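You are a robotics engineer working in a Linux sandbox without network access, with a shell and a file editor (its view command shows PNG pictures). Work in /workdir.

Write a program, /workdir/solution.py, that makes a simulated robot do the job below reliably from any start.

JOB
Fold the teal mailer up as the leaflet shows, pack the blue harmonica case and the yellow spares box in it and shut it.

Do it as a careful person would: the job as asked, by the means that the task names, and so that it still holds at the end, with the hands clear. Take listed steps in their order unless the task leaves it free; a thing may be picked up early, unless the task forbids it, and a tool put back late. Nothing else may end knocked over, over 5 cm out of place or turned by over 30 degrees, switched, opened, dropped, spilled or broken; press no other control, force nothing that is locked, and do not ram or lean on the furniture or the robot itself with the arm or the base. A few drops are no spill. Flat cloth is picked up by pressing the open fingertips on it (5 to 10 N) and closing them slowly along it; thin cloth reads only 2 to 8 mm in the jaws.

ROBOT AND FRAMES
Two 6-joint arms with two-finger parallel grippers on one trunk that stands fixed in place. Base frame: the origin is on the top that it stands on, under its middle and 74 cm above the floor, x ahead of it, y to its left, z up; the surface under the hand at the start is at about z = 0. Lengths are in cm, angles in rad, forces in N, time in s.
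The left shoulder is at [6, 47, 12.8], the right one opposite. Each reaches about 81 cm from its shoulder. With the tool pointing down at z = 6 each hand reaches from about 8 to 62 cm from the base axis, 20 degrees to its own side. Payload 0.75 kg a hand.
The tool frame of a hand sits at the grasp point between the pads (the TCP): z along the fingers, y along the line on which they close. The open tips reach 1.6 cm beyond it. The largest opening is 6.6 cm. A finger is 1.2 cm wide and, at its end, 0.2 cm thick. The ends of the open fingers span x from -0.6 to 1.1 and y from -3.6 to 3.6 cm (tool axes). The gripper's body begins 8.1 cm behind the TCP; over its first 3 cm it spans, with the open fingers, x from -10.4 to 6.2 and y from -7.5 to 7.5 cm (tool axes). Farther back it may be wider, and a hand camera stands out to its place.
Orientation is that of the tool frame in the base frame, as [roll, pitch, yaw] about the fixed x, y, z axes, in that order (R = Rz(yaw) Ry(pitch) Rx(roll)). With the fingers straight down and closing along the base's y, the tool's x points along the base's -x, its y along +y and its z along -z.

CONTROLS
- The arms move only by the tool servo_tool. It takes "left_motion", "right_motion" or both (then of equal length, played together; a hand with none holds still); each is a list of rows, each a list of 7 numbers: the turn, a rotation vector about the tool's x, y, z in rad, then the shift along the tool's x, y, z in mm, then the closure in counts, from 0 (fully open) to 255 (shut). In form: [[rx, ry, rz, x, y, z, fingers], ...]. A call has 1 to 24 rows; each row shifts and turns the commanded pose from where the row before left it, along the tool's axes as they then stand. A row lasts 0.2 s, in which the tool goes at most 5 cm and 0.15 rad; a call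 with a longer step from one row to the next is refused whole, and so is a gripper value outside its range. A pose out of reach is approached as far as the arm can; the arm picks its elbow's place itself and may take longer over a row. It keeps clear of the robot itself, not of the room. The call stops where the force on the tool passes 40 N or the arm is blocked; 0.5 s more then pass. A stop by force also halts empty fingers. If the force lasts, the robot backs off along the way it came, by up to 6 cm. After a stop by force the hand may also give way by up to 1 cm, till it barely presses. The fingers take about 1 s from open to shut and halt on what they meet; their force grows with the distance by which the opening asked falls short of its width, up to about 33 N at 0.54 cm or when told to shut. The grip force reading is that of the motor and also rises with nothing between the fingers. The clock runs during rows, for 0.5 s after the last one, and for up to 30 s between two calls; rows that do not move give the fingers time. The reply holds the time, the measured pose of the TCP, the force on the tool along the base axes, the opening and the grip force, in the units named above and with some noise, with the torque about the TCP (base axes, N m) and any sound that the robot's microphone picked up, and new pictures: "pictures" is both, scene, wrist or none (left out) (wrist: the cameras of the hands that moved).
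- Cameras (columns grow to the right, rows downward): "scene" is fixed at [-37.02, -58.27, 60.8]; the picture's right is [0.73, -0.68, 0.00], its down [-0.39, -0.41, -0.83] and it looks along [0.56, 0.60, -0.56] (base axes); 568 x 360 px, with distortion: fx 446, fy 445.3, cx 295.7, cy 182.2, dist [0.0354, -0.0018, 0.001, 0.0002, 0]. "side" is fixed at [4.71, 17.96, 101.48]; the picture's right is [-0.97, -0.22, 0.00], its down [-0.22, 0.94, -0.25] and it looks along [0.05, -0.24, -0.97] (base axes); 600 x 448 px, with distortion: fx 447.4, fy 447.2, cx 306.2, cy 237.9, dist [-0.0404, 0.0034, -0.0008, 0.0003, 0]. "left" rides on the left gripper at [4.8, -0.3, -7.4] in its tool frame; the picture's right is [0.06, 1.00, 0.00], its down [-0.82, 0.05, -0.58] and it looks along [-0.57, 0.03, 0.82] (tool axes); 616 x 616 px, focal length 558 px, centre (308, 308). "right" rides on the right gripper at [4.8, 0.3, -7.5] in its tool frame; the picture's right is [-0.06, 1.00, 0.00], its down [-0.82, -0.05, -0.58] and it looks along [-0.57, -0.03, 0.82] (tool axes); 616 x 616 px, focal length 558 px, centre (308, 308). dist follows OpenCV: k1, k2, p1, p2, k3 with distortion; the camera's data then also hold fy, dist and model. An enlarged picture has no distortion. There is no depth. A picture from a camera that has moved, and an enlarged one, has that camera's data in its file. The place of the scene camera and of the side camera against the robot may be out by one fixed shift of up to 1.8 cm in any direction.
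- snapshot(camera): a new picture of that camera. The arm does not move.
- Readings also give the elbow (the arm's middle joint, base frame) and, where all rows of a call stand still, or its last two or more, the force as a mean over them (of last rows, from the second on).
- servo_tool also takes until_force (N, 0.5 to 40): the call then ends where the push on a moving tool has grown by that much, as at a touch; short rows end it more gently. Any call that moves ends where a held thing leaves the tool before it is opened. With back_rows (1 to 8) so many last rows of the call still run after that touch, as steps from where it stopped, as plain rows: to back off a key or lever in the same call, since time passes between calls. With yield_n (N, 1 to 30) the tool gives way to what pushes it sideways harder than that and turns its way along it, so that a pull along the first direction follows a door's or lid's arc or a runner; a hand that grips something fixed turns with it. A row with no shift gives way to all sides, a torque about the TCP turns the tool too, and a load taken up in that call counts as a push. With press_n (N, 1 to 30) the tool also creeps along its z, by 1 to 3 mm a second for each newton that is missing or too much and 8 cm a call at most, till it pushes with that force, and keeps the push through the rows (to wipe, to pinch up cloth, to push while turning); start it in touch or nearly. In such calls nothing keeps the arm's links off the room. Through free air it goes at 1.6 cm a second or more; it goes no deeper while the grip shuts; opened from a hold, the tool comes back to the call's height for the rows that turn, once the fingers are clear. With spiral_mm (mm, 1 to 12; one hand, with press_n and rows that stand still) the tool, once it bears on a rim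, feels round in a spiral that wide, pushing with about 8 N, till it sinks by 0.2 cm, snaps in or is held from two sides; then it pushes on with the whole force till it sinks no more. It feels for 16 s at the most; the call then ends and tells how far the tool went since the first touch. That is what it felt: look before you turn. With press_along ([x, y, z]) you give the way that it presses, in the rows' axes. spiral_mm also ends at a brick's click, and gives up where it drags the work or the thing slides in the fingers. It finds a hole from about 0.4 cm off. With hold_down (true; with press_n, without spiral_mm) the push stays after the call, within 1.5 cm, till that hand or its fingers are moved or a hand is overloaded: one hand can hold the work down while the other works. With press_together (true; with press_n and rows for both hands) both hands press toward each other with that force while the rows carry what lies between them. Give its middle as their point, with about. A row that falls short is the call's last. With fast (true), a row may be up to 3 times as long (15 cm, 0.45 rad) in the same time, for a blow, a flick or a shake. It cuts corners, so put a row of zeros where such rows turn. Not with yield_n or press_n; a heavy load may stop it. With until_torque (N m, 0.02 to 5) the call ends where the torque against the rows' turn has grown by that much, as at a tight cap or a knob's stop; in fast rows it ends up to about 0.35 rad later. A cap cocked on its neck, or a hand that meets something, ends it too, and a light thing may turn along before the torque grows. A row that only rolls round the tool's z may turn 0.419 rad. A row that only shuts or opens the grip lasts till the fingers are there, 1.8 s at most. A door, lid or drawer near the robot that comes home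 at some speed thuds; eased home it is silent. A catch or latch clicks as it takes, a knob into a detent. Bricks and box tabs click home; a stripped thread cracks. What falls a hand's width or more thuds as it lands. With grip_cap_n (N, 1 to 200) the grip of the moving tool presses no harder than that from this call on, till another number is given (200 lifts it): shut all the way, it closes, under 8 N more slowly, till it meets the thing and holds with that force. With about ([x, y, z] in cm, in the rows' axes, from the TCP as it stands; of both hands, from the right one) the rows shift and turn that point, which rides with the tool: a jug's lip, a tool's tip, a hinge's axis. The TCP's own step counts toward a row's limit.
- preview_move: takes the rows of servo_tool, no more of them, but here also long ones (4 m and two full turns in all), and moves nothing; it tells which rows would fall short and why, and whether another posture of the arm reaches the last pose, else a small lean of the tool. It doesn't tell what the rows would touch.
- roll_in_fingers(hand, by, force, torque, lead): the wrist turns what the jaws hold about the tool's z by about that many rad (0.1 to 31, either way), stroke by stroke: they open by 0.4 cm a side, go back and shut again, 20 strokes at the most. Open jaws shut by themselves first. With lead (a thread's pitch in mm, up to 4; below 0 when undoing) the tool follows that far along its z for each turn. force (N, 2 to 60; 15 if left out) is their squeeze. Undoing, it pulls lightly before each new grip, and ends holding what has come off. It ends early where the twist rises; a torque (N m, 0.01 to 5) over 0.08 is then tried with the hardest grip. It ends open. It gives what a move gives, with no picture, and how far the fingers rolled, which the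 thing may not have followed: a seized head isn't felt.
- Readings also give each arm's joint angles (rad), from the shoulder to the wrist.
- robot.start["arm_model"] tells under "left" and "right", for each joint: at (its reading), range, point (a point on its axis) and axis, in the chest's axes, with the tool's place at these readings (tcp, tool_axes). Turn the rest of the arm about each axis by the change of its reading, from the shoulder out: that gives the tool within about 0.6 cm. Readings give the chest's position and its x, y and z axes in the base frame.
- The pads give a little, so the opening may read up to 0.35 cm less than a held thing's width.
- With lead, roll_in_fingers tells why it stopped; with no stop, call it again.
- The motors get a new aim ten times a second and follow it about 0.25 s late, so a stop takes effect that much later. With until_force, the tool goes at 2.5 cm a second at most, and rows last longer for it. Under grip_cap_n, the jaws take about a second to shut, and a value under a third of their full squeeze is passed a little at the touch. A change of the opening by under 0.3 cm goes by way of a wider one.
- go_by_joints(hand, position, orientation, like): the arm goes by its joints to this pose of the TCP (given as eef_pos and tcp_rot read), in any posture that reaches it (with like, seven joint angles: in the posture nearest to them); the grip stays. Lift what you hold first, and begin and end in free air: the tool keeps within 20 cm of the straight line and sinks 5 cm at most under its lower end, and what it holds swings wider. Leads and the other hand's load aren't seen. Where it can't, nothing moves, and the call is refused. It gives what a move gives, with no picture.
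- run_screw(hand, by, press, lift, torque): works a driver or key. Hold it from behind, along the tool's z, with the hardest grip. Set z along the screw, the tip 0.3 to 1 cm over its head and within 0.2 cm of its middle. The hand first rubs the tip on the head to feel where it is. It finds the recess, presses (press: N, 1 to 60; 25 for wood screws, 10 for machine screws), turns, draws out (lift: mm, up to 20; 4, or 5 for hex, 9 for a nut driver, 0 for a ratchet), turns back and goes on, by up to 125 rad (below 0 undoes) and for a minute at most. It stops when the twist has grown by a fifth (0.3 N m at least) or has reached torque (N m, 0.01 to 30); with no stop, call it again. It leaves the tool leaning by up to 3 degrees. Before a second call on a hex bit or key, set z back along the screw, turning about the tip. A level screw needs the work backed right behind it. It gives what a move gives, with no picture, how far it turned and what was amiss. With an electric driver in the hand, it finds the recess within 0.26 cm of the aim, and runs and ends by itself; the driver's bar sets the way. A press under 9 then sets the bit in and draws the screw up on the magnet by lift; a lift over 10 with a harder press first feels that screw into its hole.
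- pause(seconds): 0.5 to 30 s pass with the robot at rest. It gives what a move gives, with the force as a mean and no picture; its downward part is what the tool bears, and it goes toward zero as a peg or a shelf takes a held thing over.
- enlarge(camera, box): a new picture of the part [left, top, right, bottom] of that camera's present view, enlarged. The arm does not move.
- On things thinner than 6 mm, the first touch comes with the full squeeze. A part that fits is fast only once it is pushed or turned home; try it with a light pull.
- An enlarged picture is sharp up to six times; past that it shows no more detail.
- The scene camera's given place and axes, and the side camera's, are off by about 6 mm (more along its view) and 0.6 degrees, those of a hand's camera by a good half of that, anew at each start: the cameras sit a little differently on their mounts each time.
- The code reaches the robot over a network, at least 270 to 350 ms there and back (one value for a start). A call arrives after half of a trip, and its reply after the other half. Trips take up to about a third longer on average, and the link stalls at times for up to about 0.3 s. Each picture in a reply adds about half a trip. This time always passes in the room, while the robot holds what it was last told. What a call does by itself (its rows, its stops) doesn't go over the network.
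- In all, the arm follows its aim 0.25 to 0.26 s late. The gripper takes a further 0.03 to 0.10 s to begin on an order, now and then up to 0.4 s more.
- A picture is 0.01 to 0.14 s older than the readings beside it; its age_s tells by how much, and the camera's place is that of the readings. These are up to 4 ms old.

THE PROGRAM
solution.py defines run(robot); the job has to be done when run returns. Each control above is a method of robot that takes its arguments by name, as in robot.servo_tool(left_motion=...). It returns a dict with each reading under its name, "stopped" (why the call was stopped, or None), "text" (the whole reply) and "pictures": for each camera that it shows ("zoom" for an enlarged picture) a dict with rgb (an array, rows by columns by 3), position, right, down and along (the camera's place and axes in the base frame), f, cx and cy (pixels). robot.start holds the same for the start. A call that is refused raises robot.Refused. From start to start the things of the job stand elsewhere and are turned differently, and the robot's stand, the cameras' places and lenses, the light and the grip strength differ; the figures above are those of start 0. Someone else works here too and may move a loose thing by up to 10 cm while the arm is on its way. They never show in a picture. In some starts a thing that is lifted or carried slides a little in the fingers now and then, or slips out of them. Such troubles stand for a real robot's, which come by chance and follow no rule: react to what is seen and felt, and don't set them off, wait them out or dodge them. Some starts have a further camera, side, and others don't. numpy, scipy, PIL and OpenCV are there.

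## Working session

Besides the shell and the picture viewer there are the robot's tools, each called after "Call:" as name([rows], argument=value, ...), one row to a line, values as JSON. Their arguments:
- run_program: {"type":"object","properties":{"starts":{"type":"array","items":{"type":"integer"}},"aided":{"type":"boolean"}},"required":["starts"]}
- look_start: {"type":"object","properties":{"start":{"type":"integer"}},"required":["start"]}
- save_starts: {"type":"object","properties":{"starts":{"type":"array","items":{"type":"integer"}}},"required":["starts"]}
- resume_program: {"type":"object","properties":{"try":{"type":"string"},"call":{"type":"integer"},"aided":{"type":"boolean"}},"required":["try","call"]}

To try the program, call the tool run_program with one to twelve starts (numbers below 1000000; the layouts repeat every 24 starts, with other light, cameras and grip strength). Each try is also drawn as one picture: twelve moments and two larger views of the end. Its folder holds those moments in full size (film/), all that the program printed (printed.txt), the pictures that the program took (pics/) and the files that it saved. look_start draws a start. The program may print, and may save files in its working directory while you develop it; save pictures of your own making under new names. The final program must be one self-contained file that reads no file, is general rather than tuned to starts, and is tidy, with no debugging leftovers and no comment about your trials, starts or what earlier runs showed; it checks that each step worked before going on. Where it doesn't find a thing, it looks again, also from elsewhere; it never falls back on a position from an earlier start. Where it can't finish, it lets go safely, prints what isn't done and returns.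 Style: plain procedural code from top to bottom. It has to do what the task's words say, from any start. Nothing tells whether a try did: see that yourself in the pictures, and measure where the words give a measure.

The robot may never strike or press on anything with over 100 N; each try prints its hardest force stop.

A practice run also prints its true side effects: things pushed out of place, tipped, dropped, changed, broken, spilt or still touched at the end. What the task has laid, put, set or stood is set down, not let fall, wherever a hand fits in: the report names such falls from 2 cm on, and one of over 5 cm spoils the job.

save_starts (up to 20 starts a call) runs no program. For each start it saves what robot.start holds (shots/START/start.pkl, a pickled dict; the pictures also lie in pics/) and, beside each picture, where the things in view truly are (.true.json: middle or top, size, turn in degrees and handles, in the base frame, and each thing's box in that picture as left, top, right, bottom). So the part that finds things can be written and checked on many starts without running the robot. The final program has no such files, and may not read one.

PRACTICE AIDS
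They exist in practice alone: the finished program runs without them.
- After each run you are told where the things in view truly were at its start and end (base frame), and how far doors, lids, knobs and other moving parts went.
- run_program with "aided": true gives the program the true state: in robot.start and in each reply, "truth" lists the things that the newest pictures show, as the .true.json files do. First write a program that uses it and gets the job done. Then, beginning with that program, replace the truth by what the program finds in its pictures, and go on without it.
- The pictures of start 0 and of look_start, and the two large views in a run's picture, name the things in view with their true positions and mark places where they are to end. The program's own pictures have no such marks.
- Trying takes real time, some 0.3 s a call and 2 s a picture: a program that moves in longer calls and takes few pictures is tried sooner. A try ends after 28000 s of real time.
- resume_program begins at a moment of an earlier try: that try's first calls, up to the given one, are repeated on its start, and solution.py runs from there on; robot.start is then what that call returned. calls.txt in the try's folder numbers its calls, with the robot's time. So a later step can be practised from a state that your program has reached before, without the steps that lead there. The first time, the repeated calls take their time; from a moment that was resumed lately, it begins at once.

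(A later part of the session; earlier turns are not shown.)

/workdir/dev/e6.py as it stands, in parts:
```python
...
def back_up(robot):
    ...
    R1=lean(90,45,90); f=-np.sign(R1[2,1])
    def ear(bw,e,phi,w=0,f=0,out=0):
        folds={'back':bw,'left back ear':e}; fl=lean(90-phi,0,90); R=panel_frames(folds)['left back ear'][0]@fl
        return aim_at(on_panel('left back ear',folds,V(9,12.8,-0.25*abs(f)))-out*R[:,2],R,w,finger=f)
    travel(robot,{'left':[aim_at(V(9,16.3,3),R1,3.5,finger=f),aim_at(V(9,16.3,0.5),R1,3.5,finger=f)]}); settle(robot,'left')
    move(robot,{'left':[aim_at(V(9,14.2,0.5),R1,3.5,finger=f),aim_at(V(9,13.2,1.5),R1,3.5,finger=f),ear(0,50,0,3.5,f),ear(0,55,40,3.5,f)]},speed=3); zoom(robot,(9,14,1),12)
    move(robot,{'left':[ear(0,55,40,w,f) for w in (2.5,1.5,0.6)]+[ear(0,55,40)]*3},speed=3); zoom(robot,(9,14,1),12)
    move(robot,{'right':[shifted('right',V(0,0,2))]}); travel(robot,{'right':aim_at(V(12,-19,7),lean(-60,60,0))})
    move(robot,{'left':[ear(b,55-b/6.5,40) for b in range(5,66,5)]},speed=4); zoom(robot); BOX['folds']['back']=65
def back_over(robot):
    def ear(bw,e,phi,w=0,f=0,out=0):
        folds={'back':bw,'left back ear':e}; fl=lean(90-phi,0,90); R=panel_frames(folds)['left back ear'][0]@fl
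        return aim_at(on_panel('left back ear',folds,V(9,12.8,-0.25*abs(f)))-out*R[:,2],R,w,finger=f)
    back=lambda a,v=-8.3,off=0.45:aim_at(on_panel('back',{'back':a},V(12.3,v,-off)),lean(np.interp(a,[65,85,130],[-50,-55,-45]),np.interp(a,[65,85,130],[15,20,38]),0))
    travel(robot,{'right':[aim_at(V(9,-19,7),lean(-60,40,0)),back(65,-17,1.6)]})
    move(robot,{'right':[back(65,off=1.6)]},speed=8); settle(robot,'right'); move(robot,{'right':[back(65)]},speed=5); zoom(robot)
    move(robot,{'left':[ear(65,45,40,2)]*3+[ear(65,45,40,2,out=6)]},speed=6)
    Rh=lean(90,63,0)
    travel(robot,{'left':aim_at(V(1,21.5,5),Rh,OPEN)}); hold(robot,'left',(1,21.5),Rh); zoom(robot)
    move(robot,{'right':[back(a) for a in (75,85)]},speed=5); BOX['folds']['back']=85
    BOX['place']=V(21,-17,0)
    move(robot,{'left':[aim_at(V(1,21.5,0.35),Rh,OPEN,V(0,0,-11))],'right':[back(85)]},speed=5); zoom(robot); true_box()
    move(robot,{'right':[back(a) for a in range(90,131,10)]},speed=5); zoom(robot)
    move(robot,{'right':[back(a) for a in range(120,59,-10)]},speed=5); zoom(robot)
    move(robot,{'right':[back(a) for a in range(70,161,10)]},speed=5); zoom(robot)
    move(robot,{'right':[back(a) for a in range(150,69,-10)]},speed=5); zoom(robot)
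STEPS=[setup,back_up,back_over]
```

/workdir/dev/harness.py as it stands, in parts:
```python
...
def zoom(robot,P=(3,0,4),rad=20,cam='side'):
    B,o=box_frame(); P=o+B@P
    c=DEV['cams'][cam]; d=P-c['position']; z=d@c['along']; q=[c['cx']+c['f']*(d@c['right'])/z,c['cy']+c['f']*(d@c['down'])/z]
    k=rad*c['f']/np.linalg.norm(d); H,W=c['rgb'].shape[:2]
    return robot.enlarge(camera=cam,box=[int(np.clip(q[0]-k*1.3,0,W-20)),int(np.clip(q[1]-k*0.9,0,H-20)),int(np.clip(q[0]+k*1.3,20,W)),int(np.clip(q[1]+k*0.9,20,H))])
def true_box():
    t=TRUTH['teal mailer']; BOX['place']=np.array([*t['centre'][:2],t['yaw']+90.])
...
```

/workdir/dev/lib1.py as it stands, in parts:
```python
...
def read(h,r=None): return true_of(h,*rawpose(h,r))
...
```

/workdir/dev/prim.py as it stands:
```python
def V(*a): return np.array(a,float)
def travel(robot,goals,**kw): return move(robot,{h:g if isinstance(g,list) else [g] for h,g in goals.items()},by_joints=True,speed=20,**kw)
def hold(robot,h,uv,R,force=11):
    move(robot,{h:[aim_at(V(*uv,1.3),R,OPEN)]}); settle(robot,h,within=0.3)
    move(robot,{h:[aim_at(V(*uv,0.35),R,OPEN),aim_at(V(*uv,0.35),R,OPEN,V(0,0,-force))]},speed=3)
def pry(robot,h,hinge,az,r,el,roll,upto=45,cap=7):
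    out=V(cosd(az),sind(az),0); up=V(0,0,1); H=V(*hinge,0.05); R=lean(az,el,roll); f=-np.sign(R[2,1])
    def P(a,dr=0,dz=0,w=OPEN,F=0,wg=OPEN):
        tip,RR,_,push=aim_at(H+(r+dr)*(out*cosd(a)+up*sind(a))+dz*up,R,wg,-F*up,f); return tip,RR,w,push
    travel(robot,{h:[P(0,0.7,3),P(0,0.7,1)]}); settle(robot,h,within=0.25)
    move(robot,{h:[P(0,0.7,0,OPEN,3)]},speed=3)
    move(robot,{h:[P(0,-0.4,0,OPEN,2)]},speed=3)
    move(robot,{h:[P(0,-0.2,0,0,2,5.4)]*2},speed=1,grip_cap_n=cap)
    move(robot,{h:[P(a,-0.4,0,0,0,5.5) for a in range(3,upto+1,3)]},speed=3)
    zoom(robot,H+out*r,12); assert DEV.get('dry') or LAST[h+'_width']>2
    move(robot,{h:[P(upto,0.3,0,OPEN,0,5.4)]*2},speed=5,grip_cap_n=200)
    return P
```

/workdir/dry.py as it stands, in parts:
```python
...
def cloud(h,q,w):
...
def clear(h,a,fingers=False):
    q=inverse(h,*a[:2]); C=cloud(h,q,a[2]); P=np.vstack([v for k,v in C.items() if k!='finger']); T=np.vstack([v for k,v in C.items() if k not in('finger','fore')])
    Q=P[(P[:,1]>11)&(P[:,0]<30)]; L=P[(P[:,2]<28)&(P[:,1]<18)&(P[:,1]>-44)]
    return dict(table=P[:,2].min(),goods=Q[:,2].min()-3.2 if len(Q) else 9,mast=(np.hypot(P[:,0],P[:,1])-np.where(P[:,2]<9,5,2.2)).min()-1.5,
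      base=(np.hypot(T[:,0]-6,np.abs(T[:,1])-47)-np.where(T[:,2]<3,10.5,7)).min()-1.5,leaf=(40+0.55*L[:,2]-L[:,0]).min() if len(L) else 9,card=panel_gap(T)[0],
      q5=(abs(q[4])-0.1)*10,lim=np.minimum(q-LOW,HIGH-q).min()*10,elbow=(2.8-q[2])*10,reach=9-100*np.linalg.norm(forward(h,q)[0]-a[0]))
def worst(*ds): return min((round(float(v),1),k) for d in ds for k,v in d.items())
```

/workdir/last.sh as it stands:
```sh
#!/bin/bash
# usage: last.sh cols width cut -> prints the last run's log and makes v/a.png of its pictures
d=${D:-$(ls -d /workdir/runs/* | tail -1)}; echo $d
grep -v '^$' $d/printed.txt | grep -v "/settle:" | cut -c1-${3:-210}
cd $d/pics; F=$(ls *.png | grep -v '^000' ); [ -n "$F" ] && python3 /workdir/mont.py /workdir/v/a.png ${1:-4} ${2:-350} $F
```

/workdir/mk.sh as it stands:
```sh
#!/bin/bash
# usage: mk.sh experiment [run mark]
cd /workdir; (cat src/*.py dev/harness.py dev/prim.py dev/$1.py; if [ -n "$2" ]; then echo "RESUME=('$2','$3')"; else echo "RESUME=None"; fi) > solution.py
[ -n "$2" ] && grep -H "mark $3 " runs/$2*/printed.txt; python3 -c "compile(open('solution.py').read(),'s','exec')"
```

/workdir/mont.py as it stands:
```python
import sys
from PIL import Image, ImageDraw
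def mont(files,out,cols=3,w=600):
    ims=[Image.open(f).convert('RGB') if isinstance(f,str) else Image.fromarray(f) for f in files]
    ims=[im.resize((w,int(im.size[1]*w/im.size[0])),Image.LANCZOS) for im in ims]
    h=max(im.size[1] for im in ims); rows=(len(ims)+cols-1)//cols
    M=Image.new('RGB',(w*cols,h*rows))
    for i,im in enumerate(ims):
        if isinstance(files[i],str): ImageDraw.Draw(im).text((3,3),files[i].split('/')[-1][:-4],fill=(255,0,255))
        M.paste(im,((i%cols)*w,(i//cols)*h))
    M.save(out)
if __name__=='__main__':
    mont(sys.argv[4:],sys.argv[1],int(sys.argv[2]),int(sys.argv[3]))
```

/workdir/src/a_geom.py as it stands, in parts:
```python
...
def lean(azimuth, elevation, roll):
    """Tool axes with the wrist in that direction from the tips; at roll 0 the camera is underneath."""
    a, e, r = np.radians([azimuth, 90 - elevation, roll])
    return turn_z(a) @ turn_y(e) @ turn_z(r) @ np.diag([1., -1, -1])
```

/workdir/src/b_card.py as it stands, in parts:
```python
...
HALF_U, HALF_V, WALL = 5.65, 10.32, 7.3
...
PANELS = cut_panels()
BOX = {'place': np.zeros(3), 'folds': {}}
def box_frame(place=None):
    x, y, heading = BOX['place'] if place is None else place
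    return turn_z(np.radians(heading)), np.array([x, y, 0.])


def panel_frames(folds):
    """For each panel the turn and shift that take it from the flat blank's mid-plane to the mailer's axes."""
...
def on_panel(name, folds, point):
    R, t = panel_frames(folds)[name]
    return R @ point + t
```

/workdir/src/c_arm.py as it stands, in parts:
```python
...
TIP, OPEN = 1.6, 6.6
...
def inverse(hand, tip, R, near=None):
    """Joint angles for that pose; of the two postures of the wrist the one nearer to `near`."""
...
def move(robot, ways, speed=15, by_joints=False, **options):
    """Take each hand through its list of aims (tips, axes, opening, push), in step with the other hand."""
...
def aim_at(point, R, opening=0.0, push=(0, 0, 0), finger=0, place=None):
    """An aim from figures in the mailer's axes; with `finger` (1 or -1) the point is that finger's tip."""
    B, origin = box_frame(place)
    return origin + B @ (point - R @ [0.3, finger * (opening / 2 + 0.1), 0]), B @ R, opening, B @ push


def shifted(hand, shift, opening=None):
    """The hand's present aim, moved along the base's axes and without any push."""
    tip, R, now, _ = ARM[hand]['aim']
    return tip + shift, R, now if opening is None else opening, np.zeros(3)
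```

```bash
cd /workdir; ./last.sh
```

```text
/workdir/runs/016_start9
1 t=3.5 setup/travel:357 | l 9.0 17.2 7.7 e -0 2 -3 F 3 -3 6 w 6.61 | r 0.2 -0.1 8.1 e 2 -1 1 F 3 14 0 w 6.61 
2 t=5.0 setup/hold:359 | r 0.1 -0.2 1.3 e 1 -2 -0 F 0 2 7 w 6.61 
3 t=6.4 setup/hold:360 | r 0.0 -0.1 0.4 e 0 -1 0 F 3 -2 30 w 6.58 
4 t=8.2 setup:380 | r 0.5 0.1 0.4 e 5 1 1 F 6 13 11 w 6.50 
5 t=10.0 setup:381 | r 9.4 -4.9 2.0 e -1 1 -0 F 4 10 -8 w 6.61 
6 t=11.1 setup/hold:359 | r 9.6 -5.0 1.3 e 1 0 -0 F -0 2 6 w 6.61 
7 t=12.5 setup/hold:360 | r 9.6 -5.0 0.4 e 1 -0 0 F -0 2 18 w 6.61 
8 t=None setup/zoom:336 side box[9.9, -15.6, 0.2] yaw-1
=== mark setup at call 8
9 t=14.7 pry/travel:357 | l 8.9 13.1 1.6 e -1 3 -6 F 0 5 4 w 6.61 
11 t=17.2 back_up/pry:366 | l 9.0 12.8 1.1 e -0 1 -1 F 1 -7 14 w 6.61 
12 t=18.5 back_up/pry:367 | l 9.2 12.2 1.1 e 2 5 -1 F -4 17 0 w 6.61 
13 t=20.4 back_up/pry:368 | l 9.2 12.8 0.8 e 2 4 -2 F 3 -10 -1 w 5.04 
14 t=24.8 back_up/pry:369 | l 9.2 11.0 5.0 e 2 3 5 F -4 18 9 w 3.89 
15 t=None pry/zoom:336 side box[9.9, -15.7, 0.2] yaw-1 LBE=58
16 t=26.6 back_up/pry:371 | l 9.1 11.4 4.7 e 1 2 -2 F 4 -18 -3 w 6.58 
17 t=29.3 back_up/travel:357 | l 9.2 15.1 2.2 e 2 1 4 F 1 -0 3 w 3.47 
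21 t=37.4 back_up:389 | l 8.9 10.4 3.1 e -1 1 -3 F -12 16 1 w 3.50 
22 t=None back_up/zoom:336 side box[9.9, -15.7, 0.2] yaw-1 LBE=51
23 t=39.9 back_up:390 | l 9.0 11.5 2.3 e 0 -2 -2 F 11 -19 0 w 0.20 
24 t=None back_up/zoom:336 side box[9.9, -15.7, 0.2] yaw-1 LBE=54
25 t=41.5 back_up:391 | r 8.8 -5.3 2.2 e 1 -1 -1 F 1 0 -10 w 6.61 
26 t=44.0 back_up/travel:357 | r 11.9 -18.6 7.2 e -1 4 3 F 11 3 -3 w 0.00 
27 t=47.5 back_up:392 | l 5.4 12.1 4.4 e 2 1 4 F 3 -15 -1 w 0.22 
28 t=None back_up/zoom:336 side box[9.7, -15.5, 0.5] yaw0 tilt3 BW=56 LBE=44
=== mark back_up at call 28
29 t=50.6 back_over/travel:357 | r 10.0 -16.9 5.5 e 1 1 -0 F -9 0 5 w 0.00 
30 t=52.7 back_over:399 | r 9.9 -8.3 5.6 e 0 0 1 F -7 -4 3 w 0.00 
31 t=54.0 back_over:399 | r 9.0 -8.1 6.2 e 1 2 2 F 10 1 -10 w 0.00 
32 t=None back_over/zoom:336 side box[9.4, -15.4, 0.6] yaw-1 tilt4 BW=56 LBE=44 RLW=3
33 t=57.0 back_over:400 | l 3.9 15.4 8.8 e -1 1 -1 F 2 -14 -3 w 2.02 
34 t=59.7 back_over/travel:357 | l 1.2 21.5 5.2 e 2 -0 2 F 1 -14 -2 w 6.61 
35 t=60.9 back_over/hold:359 | l 1.2 21.5 1.3 e 2 0 -0 F 0 -4 6 w 6.61 
36 t=62.4 back_over/hold:360 | l 1.2 21.5 0.5 e 3 0 1 F 4 2 24 w 6.61 
37 t=None back_over/zoom:336 side box[4.0, -14.6, 1.4] yaw-10 tilt5 BW=32 LBE=29 LOW=2 RLW=2
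38 t=64.8 back_over:403 | r 6.7 -8.3 6.9 e 0 0 1 F 11 1 -10 w 0.00 
39 t=68.0 back_over:405 | l -0.2 21.4 0.4 e -12 -1 1 F -14 13 18 w 6.61 | r 6.5 -8.2 6.7 e -2 1 -1 F -11 -0 3 w 0.00 
40 t=None back_over/zoom:336 side box[10.6, -16.0, 0.7] yaw-13 tilt3 BW=34 LBE=28 LFE=2 LOW=2 L=2 RLW=2
41 t=73.6 back_over:406 | r 1.9 -8.2 5.8 e 2 1 3 F 3 -2 -10 w 0.00 
42 t=None back_over/zoom:336 side box[4.4, -12.3, 0.6] yaw-33 tilt2 BW=51 LBE=28 LOW=2 L=4 RLW=4
43 t=77.8 back_over:407 | r 9.2 -8.3 5.6 e -2 0 -1 F -8 1 5 w 0.00 
44 t=None back_over/zoom:336 side box[4.4, -12.3, 0.2] yaw-33 BW=30 LBE=28
45 t=83.4 back_over:408 | r 0.1 -8.2 3.3 e 5 0 5 F 0 -1 -1 w 0.00 stops so far: 1, the hardest at 40 N stopped in row 20 (right hand): the force on the tool passed its limit at 40 N (the readings are from after
46 t=None back_over/zoom:336 side box[2.2, -9.6, 0.9] yaw-42 tilt4 LBE=28 LFE=4 LOW=4 L=61 TF=4
47 t=88.3 back_over:409 | r 8.4 -8.3 6.1 e 1 -0 -2 F -8 2 6 w 0.00 stops so far: 1, the hardest at 40 N
48 t=None back_over/zoom:336 side box[2.2, -9.6, 0.2] yaw-42 BW=13 LBE=28 L=29
=== mark back_over at call 48
```

View /workdir/v/a.png

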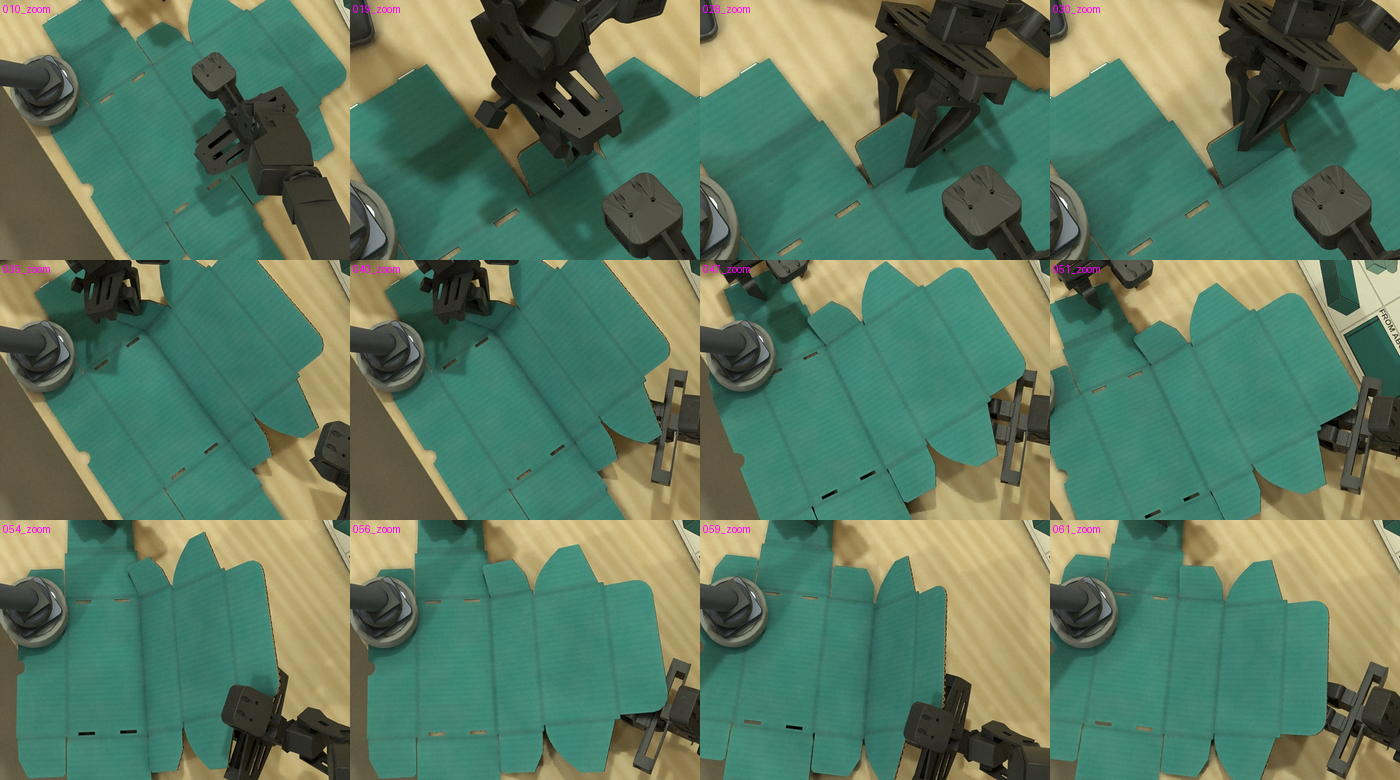

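```bash
cd /workdir; cat > /tmp/s.py <<'E'
import sys; sys.path.insert(0,'/workdir')
from dry import *
wing=np.array(PANELS['left wing'][3],np.float32)
for bw in (32,45,60,75,90,110,130,150,167):
  res=[]
  for e in range(-60,51,10):
   for phi in (-10,0,10,20,30,45):
    for rho in (-90,-60,-30,0,30,60,90):
        BOX['place']=V(21,-17,0); BOX['folds']=f={'back':bw,'left back ear':e}
        R=panel_frames(f)['left back ear'][0]@lean(90-phi,0,90+rho); f['left back ear']=max(28,e+25)
        a=aim_at(on_panel('back',f,V(11.8,8.8,-0.3-1.2*np.tan(np.radians(max(0,e+23))))),R)
        d=clear('left',a); d['card']+=1.5
        F=cloud('left',inverse('left',*a[:2]),0)['finger']-box_frame()[1]; Rb,t=panel_frames(f)['back']; L=(F-t)@Rb
        d['wing']=2+2*min(max(-cv2.pointPolygonTest(wing,(float(p[0]),float(p[1])),True),-p[2]) for p in L)
        z=-R[:,2]; az,el=np.degrees([np.arctan2(z[1],z[0]),np.arcsin(z[2])]); x=lean(az,el,0).T@R[:,0]
        res.append((*worst(d),e,phi,rho,'|',round(az),round(el),round(np.degrees(np.arctan2(-x[1],x[0])))))
  print(bw,*sorted(res)[::-1][:4])
E
time python3 /tmp/s.py
```

```text
32 (1.2, 'table', 30, 10, -30, '|', 98, 31, 29) (0.9, 'table', 40, 0, -90, '|', 114, 33, -39) (0.8, 'table', 40, 10, 60, '|', 104, 39, 117) (0.8, 'table', 40, 0, -30, '|', 114, 33, 21)
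45 (1.3, 'table', 40, 0, 0, '|', 121, 27, 37) (1.2, 'wing', 30, 10, -30, '|', 105, 28, 14) (1.2, 'table', 50, 0, -30, '|', 130, 33, 3) (1.0, 'table', 20, 10, -30, '|', 97, 21, 15)
60 (1.6, 'wing', 20, 10, -30, '|', 102, 19, 0) (1.3, 'wing', 0, 20, -30, '|', 80, 17, 2) (1.3, 'wing', 0, 20, -60, '|', 80, 17, -28) (1.3, 'table', 10, 10, 0, '|', 94, 14, 30)
75 (2.5, 'wing', -40, 45, -60, '|', 41, 34, -46) (2.3, 'wing', -30, 30, -30, '|', 54, 22, -16) (2.3, 'wing', -30, 30, -60, '|', 54, 22, -46) (2.2, 'table', -20, 20, -30, '|', 66, 14, -15)
90 (3.3, 'wing', -40, 20, -30, '|', 50, 20, -30) (3.3, 'lim', -50, 30, -30, '|', 40, 30, -30) (3.2, 'wing', -30, 20, -30, '|', 60, 20, -30) (3.2, 'lim', -50, 30, 0, '|', 40, 30, 0)
110 (4.7, 'lim', -50, 20, 30, '|', 47, 35, 15) (4.3, 'wing', -50, 20, 90, '|', 47, 35, 75) (4.3, 'wing', -50, 20, 0, '|', 47, 35, -15) (4.2, 'lim', -60, 30, -30, '|', 39, 47, -44)
130 (5.5, 'wing', -50, 10, 30, '|', 54, 38, -2) (5.4, 'lim', -60, 20, 30, '|', 49, 52, -1) (5.2, 'wing', -60, 20, 90, '|', 49, 52, 59) (5.2, 'wing', -60, 20, 60, '|', 49, 52, 29)
150 (6.1, 'lim', -60, 10, 30, '|', 61, 56, -20) (5.9, 'wing', -60, 10, 90, '|', 61, 56, 40) (5.8, 'wing', -60, 20, 30, '|', 77, 61, -34) (5.8, 'wing', -60, 10, 0, '|', 61, 56, -50)
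167 (6.1, 'table', -60, 0, 30, '|', 69, 58, -35) (6.0, 'table', -60, 0, 90, '|', 69, 58, 25) (5.9, 'table', -60, 0, 60, '|', 69, 58, -5) (5.5, 'table', -60, 0, 0, '|', 69, 58, -65)
real	0m15.381s
user	0m15.407s
sys	0m0.067s
```

```bash
cd /workdir; python3 - <<'E'
s=open('dev/e6.py').read()
s=s[:s.index('def back_over')]
s+='''def ear(bw,e,phi,w=0,f=0,out=0):
    folds={'back':bw,'left back ear':e}; fl=lean(90-phi,0,90); R=panel_frames(folds)['left back ear'][0]@fl
    return aim_at(on_panel('left back ear',folds,V(9,12.8,-0.25*abs(f)))-out*R[:,2],R,w,finger=f)
def drag_out(robot):
    move(robot,{'left':[ear(b,55-b/6.5,40) for b in range(60,34,-5)]+[ear(35,50,40,2)]*2+[ear(35,45,40,2,out=5)]},speed=6); BOX['folds'].update({'back':30,'left back ear':28})
    Rh=lean(90,75,0)
    travel(robot,{'left':[aim_at(V(4,8,8),Rh,OPEN),aim_at(V(0.5,4,3),Rh,OPEN)]}); zoom(robot); true_box(); hold(robot,'left',(0.5,4),Rh)
    BOX['place']=V(21,-17,0)
    move(robot,{'left':[aim_at(V(0.5,4,0.35),Rh,OPEN,V(5,0,-11))]},speed=5)
    move(robot,{'left':[shifted('left',V(0,0,1))]}); hold(robot,'left',(0.5,4),Rh); zoom(robot); true_box()
def pry_front(robot):
    travel(robot,{'right':[aim_at(V(-8,-12,12),lean(-90,90,0),OPEN),aim_at(V(-13,-3,8),lean(180,70,90),OPEN)]})
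    pry(robot,'right',(-HALF_U,2.2),180,7.3,70,90,45); BOX['folds']['front']=25
def back_over(robot):
    Rh=lean(180,47,0)
    K=[32,45,60,75,90,110,130,167]; P=np.array([(100,31,20,1.7),(103,26,10,1.6),(90,19,0,1.0),(62,20,-10,.45),(55,23,-15,.45),(50,35,-15,.45),(54,42,-10,.45),(60,50,-10,.45)])
    def back(a,v=8.7,more=0):
        az,el,roll,off=[np.interp(a,K,P[:,i]) for i in range(4)]
        return aim_at(on_panel('back',{'back':a},V(11.8,v,-off-more)),lean(az,el,roll))
    move(robot,{'left':[shifted('left',V(0,0,3))]})
    travel(robot,{'left':[aim_at(V(2,17,7),lean(90,60,0)),back(30,17,0.3)],'right':aim_at(V(-3,4,7),Rh,OPEN)}); hold(robot,'right',(-0.5,4),Rh); zoom(robot)
    move(robot,{'left':[back(30,10,0.3),back(32),back(38),back(45)]},speed=5); zoom(robot)
    move(robot,{'left':[back(a) for a in range(50,91,5)]},speed=5); zoom(robot)
    move(robot,{'left':[back(a) for a in range(95,121,5)]},speed=5); zoom(robot)
    move(robot,{'right':[shifted('right',V(0,0,1.5)),aim_at(V(-17,4,6),Rh,OPEN)]}); zoom(robot)
    move(robot,{'left':[back(a) for a in range(125,166,5)]},speed=5); zoom(robot)
    move(robot,{'left':[back(a) for a in range(160,119,-10)]},speed=5)
    hold(robot,'right',(-0.5,4),Rh)
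    move(robot,{'left':[back(a) for a in range(110,69,-10)]+[back(70,18)]},speed=8); zoom(robot); true_box(); BOX['folds']['back']=85
STEPS=[setup,back_up,drag_out,pry_front,back_over]
'''
open('dev/e6.py','w').write(s)
E
./mk.sh e6 016 back_up; python3 dry.py 9 -v | sed -n '/mark back_up/,$p'
```

```text
runs/016_start9/printed.txt:=== mark back_up at call 28
=== mark back_up at call 24
t=44 drag_out:397 lq[ 66 16 103 39 41 12] l card 0.09 rail-left wing@6/13
t=48 drag_out/travel:357 lq[86 42 61 1 62 -4] 
t=49 drag_out/hold:359 lq[86 43 63 1 59 -4] 
t=50 drag_out/hold:360 lq[86 44 63 1 58 -4] l mast 2.94 rail@2/3
t=54 drag_out:401 lq[ 74 52 48 4 65 -17] 
t=55 drag_out:402 lq[ 74 51 47 4 67 -17] 
t=56 drag_out/hold:359 lq[ 74 51 47 4 67 -17] 
t=58 drag_out/hold:360 lq[ 74 52 48 4 65 -17] 
=== mark drag_out at call 34
t=61 pry_front/travel:357 rq[101 -8 128 -22 66 21] 
t=63 pry/travel:357 rq[ 95 7 123 -25 54 20] arms 0.26 rail@3/3; r mast 2.09 block@2/3
t=64 pry_front/pry:366 rq[ 95 8 124 -25 53 21] r mast 2.09 block@1/2; arms 0.33 rail@1/2
t=65 pry_front/pry:367 rq[ 93 8 124 -26 52 20] r mast 2.52 block@1/2; arms 0.32 rail@1/2
t=67 pry_front/pry:368 rq[ 94 9 124 -26 52 21] r mast 2.35 block@4/5; arms 0.40 rail@2/5
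t=71 pry_front/pry:369 rq[ 90 3 120 -23 59 13] r mast 2.55 block@1/15; arms 0.47 rail@1/15
t=72 pry_front/pry:371 rq[ 91 2 120 -23 61 13] arms 0.36 rail@1/2
=== mark pry_front at call 42
t=73 back_over:412 lq[ 74 51 45 4 70 -17] arms 0.56 rail@1/1
t=79 back_over/travel:357 lq[ 50 28 115 123 30 -123] rq[ 94 9 119 -48 66 121] arms 0.69 rail@1/24; l goods -1.05 cam@24/24; l table 0.78 cam@24/24
t=81 back_over/hold:359 rq[ 90 16 122 -55 57 128] 
t=82 back_over/hold:360 rq[ 90 18 123 -56 56 130] r card 0.15 cam-front@2/3
t=85 back_over:414 lq[ 59 33 102 138 24 -138] l table 0.78 cam@3/11
t=89 back_over:415 lq[ 50 44 77 77 66 -130] l card 0.15 rail-left wing@10/15
t=91 back_over:416 lq[ 56 39 76 58 61 -113] 
t=93 back_over:417 rq[116 16 111 -39 78 133] r mast 2.10 finger@6/7
t=96 back_over:418 lq[ 63 36 84 48 47 -97] 
t=99 back_over:419 lq[ 56 39 76 58 61 -113] 
t=101 back_over/hold:359 rq[ 90 16 122 -55 57 128] r mast 2.10 finger@1/6
t=102 back_over/hold:360 rq[ 90 18 123 -56 56 130] r card 0.15 cam-front@2/3
t=106 back_over:421 lq[ 42 30 108 94 60 -142] l card 0.15 rail-left wing@8/14
=== mark back_over at call 62
```

```bash
cd /workdir && ls -la . src dev old && cat src/a_geom.py src/b_card.py
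```

```text
.:
total 88
drwxr-xr-x 10 agent agent  4096 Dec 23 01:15 .
drwxr-xr-x 22 root  root   4096 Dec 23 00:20 ..
-rw-r--r--  1 agent agent    95 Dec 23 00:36 base.py
drwxr-xr-x  2 agent agent  4096 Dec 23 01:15 dev
-rw-r--r--  1 agent agent  5765 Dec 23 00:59 dry.py
-rwxr-xr-x  1 agent agent   351 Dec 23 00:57 last.sh
-rwxr-xr-x  1 agent agent   321 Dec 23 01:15 mk.sh
-rw-r--r--  1 agent agent   665 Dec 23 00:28 mont.py
drwxr-xr-x  2 agent agent  4096 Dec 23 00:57 old
drwxr-xr-x  2 agent agent  4096 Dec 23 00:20 pics
drwxr-xr-x 17 agent agent  4096 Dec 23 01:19 runs
drwxr-xr-x 26 agent agent  4096 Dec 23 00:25 shots
-rw-r--r--  1 agent agent 20889 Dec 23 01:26 solution.py
drwxr-xr-x  2 agent agent  4096 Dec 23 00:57 src
drwxr-xr-x  3 agent agent  4096 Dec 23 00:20 start0
drwxr-xr-x  2 agent agent  4096 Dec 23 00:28 v

dev:
total 40
drwxr-xr-x  2 agent agent 4096 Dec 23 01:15 .
drwxr-xr-x 10 agent agent 4096 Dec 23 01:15 ..
-rw-r--r--  1 agent agent 2518 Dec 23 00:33 box.py
-rw-r--r--  1 agent agent 3850 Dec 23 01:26 e6.py
-rw-r--r--  1 agent agent 1648 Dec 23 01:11 e7.py
-rw-r--r--  1 agent agent 4002 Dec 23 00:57 harness.py
-rw-r--r--  1 agent agent 1465 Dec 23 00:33 kin.py
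-rw-r--r--  1 agent agent 8023 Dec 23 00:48 lib1.py
-rw-r--r--  1 agent agent 1157 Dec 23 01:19 prim.py

old:
total 60
drwxr-xr-x  2 agent agent 4096 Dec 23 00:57 .
drwxr-xr-x 10 agent agent 4096 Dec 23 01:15 ..
-rw-r--r--  1 agent agent 2768 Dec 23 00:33 an1.py
-rw-r--r--  1 agent agent 1404 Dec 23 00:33 an2.py
-rw-r--r--  1 agent agent 1187 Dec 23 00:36 an3.py
-rw-r--r--  1 agent agent 1653 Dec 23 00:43 an4.py
-rw-r--r--  1 agent agent  496 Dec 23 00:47 an5.py
-rw-r--r--  1 agent agent 1256 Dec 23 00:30 e1.py
-rw-r--r--  1 agent agent  604 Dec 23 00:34 e2.py
-rw-r--r--  1 agent agent 1009 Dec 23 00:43 e3.py
-rw-r--r--  1 agent agent  931 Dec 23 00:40 e4.py
-rw-r--r--  1 agent agent 1757 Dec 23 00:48 e5.py
-rw-r--r--  1 agent agent 4326 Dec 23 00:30 lib0.py
-rw-r--r--  1 agent agent 1794 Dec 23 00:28 rect.py

src:
total 24
drwxr-xr-x  2 agent agent 4096 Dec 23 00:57 .
drwxr-xr-x 10 agent agent 4096 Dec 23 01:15 ..
-rw-r--r--  1 agent agent 1534 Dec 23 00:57 a_geom.py
-rw-r--r--  1 agent agent 2734 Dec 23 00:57 b_card.py
-rw-r--r--  1 agent agent 7587 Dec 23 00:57 c_arm.py
"""Folds the teal mailer, packs the two goods into it and shuts it.

Lengths are in cm, angles of the card and the tool in degrees, joint angles in rad.
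A hand's position is that of its fingertips. The mailer's own axes are u (toward
the lid), v (to the left of that) and z, from the middle of its floor.
"""
import cv2
import numpy as np
from scipy import ndimage
from scipy.optimize import least_squares
from scipy.spatial.transform import Rotation

HANDS = ('left', 'right')
SIDE = {'left': 1, 'right': -1}
OTHER = {'left': 'right', 'right': 'left'}


# ---------------------------------------------------------------- geometry

def sind(a):
    return np.sin(np.radians(a))


def cosd(a):
    return np.cos(np.radians(a))


def unit(v):
    return np.asarray(v, float) / np.linalg.norm(v)


def turn_x(a):
    c, s = np.cos(a), np.sin(a)
    return np.array([[1, 0, 0], [0, c, -s], [0, s, c]])


def turn_y(a):
    c, s = np.cos(a), np.sin(a)
    return np.array([[c, 0, s], [0, 1, 0], [-s, 0, c]])


def turn_z(a):
    c, s = np.cos(a), np.sin(a)
    return np.array([[c, -s, 0], [s, c, 0], [0, 0, 1]])


def turn(vector):
    return cv2.Rodrigues(np.array(vector, float))[0]


def turn_between(R0, R1):
    return Rotation.from_matrix(R0.T @ R1).as_rotvec()


def lean(azimuth, elevation, roll):
    """Tool axes with the wrist in that direction from the tips; at roll 0 the camera is underneath."""
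    a, e, r = np.radians([azimuth, 90 - elevation, roll])
    return turn_z(a) @ turn_y(e) @ turn_z(r) @ np.diag([1., -1, -1])


# ---------------------------------------------------------------- the card

CARD = 0.3
HALF_U, HALF_V, WALL = 5.65, 10.32, 7.3
EAR_V, LID_V, LID_U, TUCK_U = 10.0, 9.2, 12.95, 23.92


def mirrored(half):
    return half + [(u, -v) for u, v in half[::-1]]


def oblong(u0, u1, v0, v1):
    return [(u0, v0), (u1, v0), (u1, v1), (u0, v1)]


def cut_panels():
    """name: (parent, point on the crease, axis of the crease, outline), all in the flat blank."""
    panels = {
        'floor': (None, None, None, oblong(-HALF_U, HALF_U, -HALF_V, HALF_V)),
        'front': ('floor', (-HALF_U, 0), (0, 1), mirrored(
            [(-HALF_U, EAR_V), (-LID_U, EAR_V), (-LID_U, 1.1), (-12.2, 0.8), (-11.85, 0.01)])),
        'back': ('floor', (HALF_U, 0), (0, -1), oblong(HALF_U, LID_U, -EAR_V, EAR_V)),
        'lid': ('back', (LID_U, 0), (0, -1), oblong(LID_U, TUCK_U, -LID_V, LID_V)),
        'tuck': ('lid', (TUCK_U, 0), (0, -1), mirrored(
            [(TUCK_U, 8.72), (28.2, 8.72), (29.1, 8.55), (29.85, 8.05), (30.35, 7.3), (30.52, 6.4)]))}
    ear = [(5.95, EAR_V), (5.95, 14.8), (6.35, 15.2), (11.1, 15.2), (12.5, 12.8), (12.7, EAR_V)]
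    wing = [(13.2, LID_V), (13.3, 10.1), (13.65, 11.1), (14.25, 12.2), (15.1, 13.3), (16.3, 14.45),
            (17.8, 15.55), (20.95, 15.55), (23.2, LID_V)]
    for side, s in SIDE.items():
        for name, parent, v, outline in (
                ('back ear', 'back', EAR_V, ear),
                ('front ear', 'front', EAR_V, [(-u, v) for u, v in ear]),
                ('wing', 'lid', LID_V, wing),
                ('outer', 'floor', HALF_V, oblong(-5.75, 5.75, HALF_V, 17.62)),
                ('top', side + ' outer', 17.62, oblong(-5.35, 5.35, 17.62, 18.3)),
                ('inner', side + ' top', 18.3, [(-5.33, 18.3), (5.33, 18.3), (5.05, 25.4), (-5.05, 25.4)])):
            panels[f'{side} {name}'] = (parent, (0, s * v), (s, 0), [(a, s * b) for a, b in outline])
    return panels


PANELS = cut_panels()
BOX = {'place': np.zeros(3), 'folds': {}}


def box_frame(place=None):
    x, y, heading = BOX['place'] if place is None else place
    return turn_z(np.radians(heading)), np.array([x, y, 0.])


def panel_frames(folds):
    """For each panel the turn and shift that take it from the flat blank's mid-plane to the mailer's axes."""
    frames = {'floor': (np.eye(3), np.array([0, 0, CARD / 2]))}
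    for name, (parent, point, axis, _) in list(PANELS.items())[1:]:
        R, t = frames[parent]
        point = np.array([*point, 0.])
        H = turn(np.radians(folds.get(name, 0)) * np.array([*axis, 0.]))
        frames[name] = (R @ H, t + R @ (point - H @ point))
    return frames


def on_panel(name, folds, point):
    R, t = panel_frames(folds)[name]
    return R @ point + t
```

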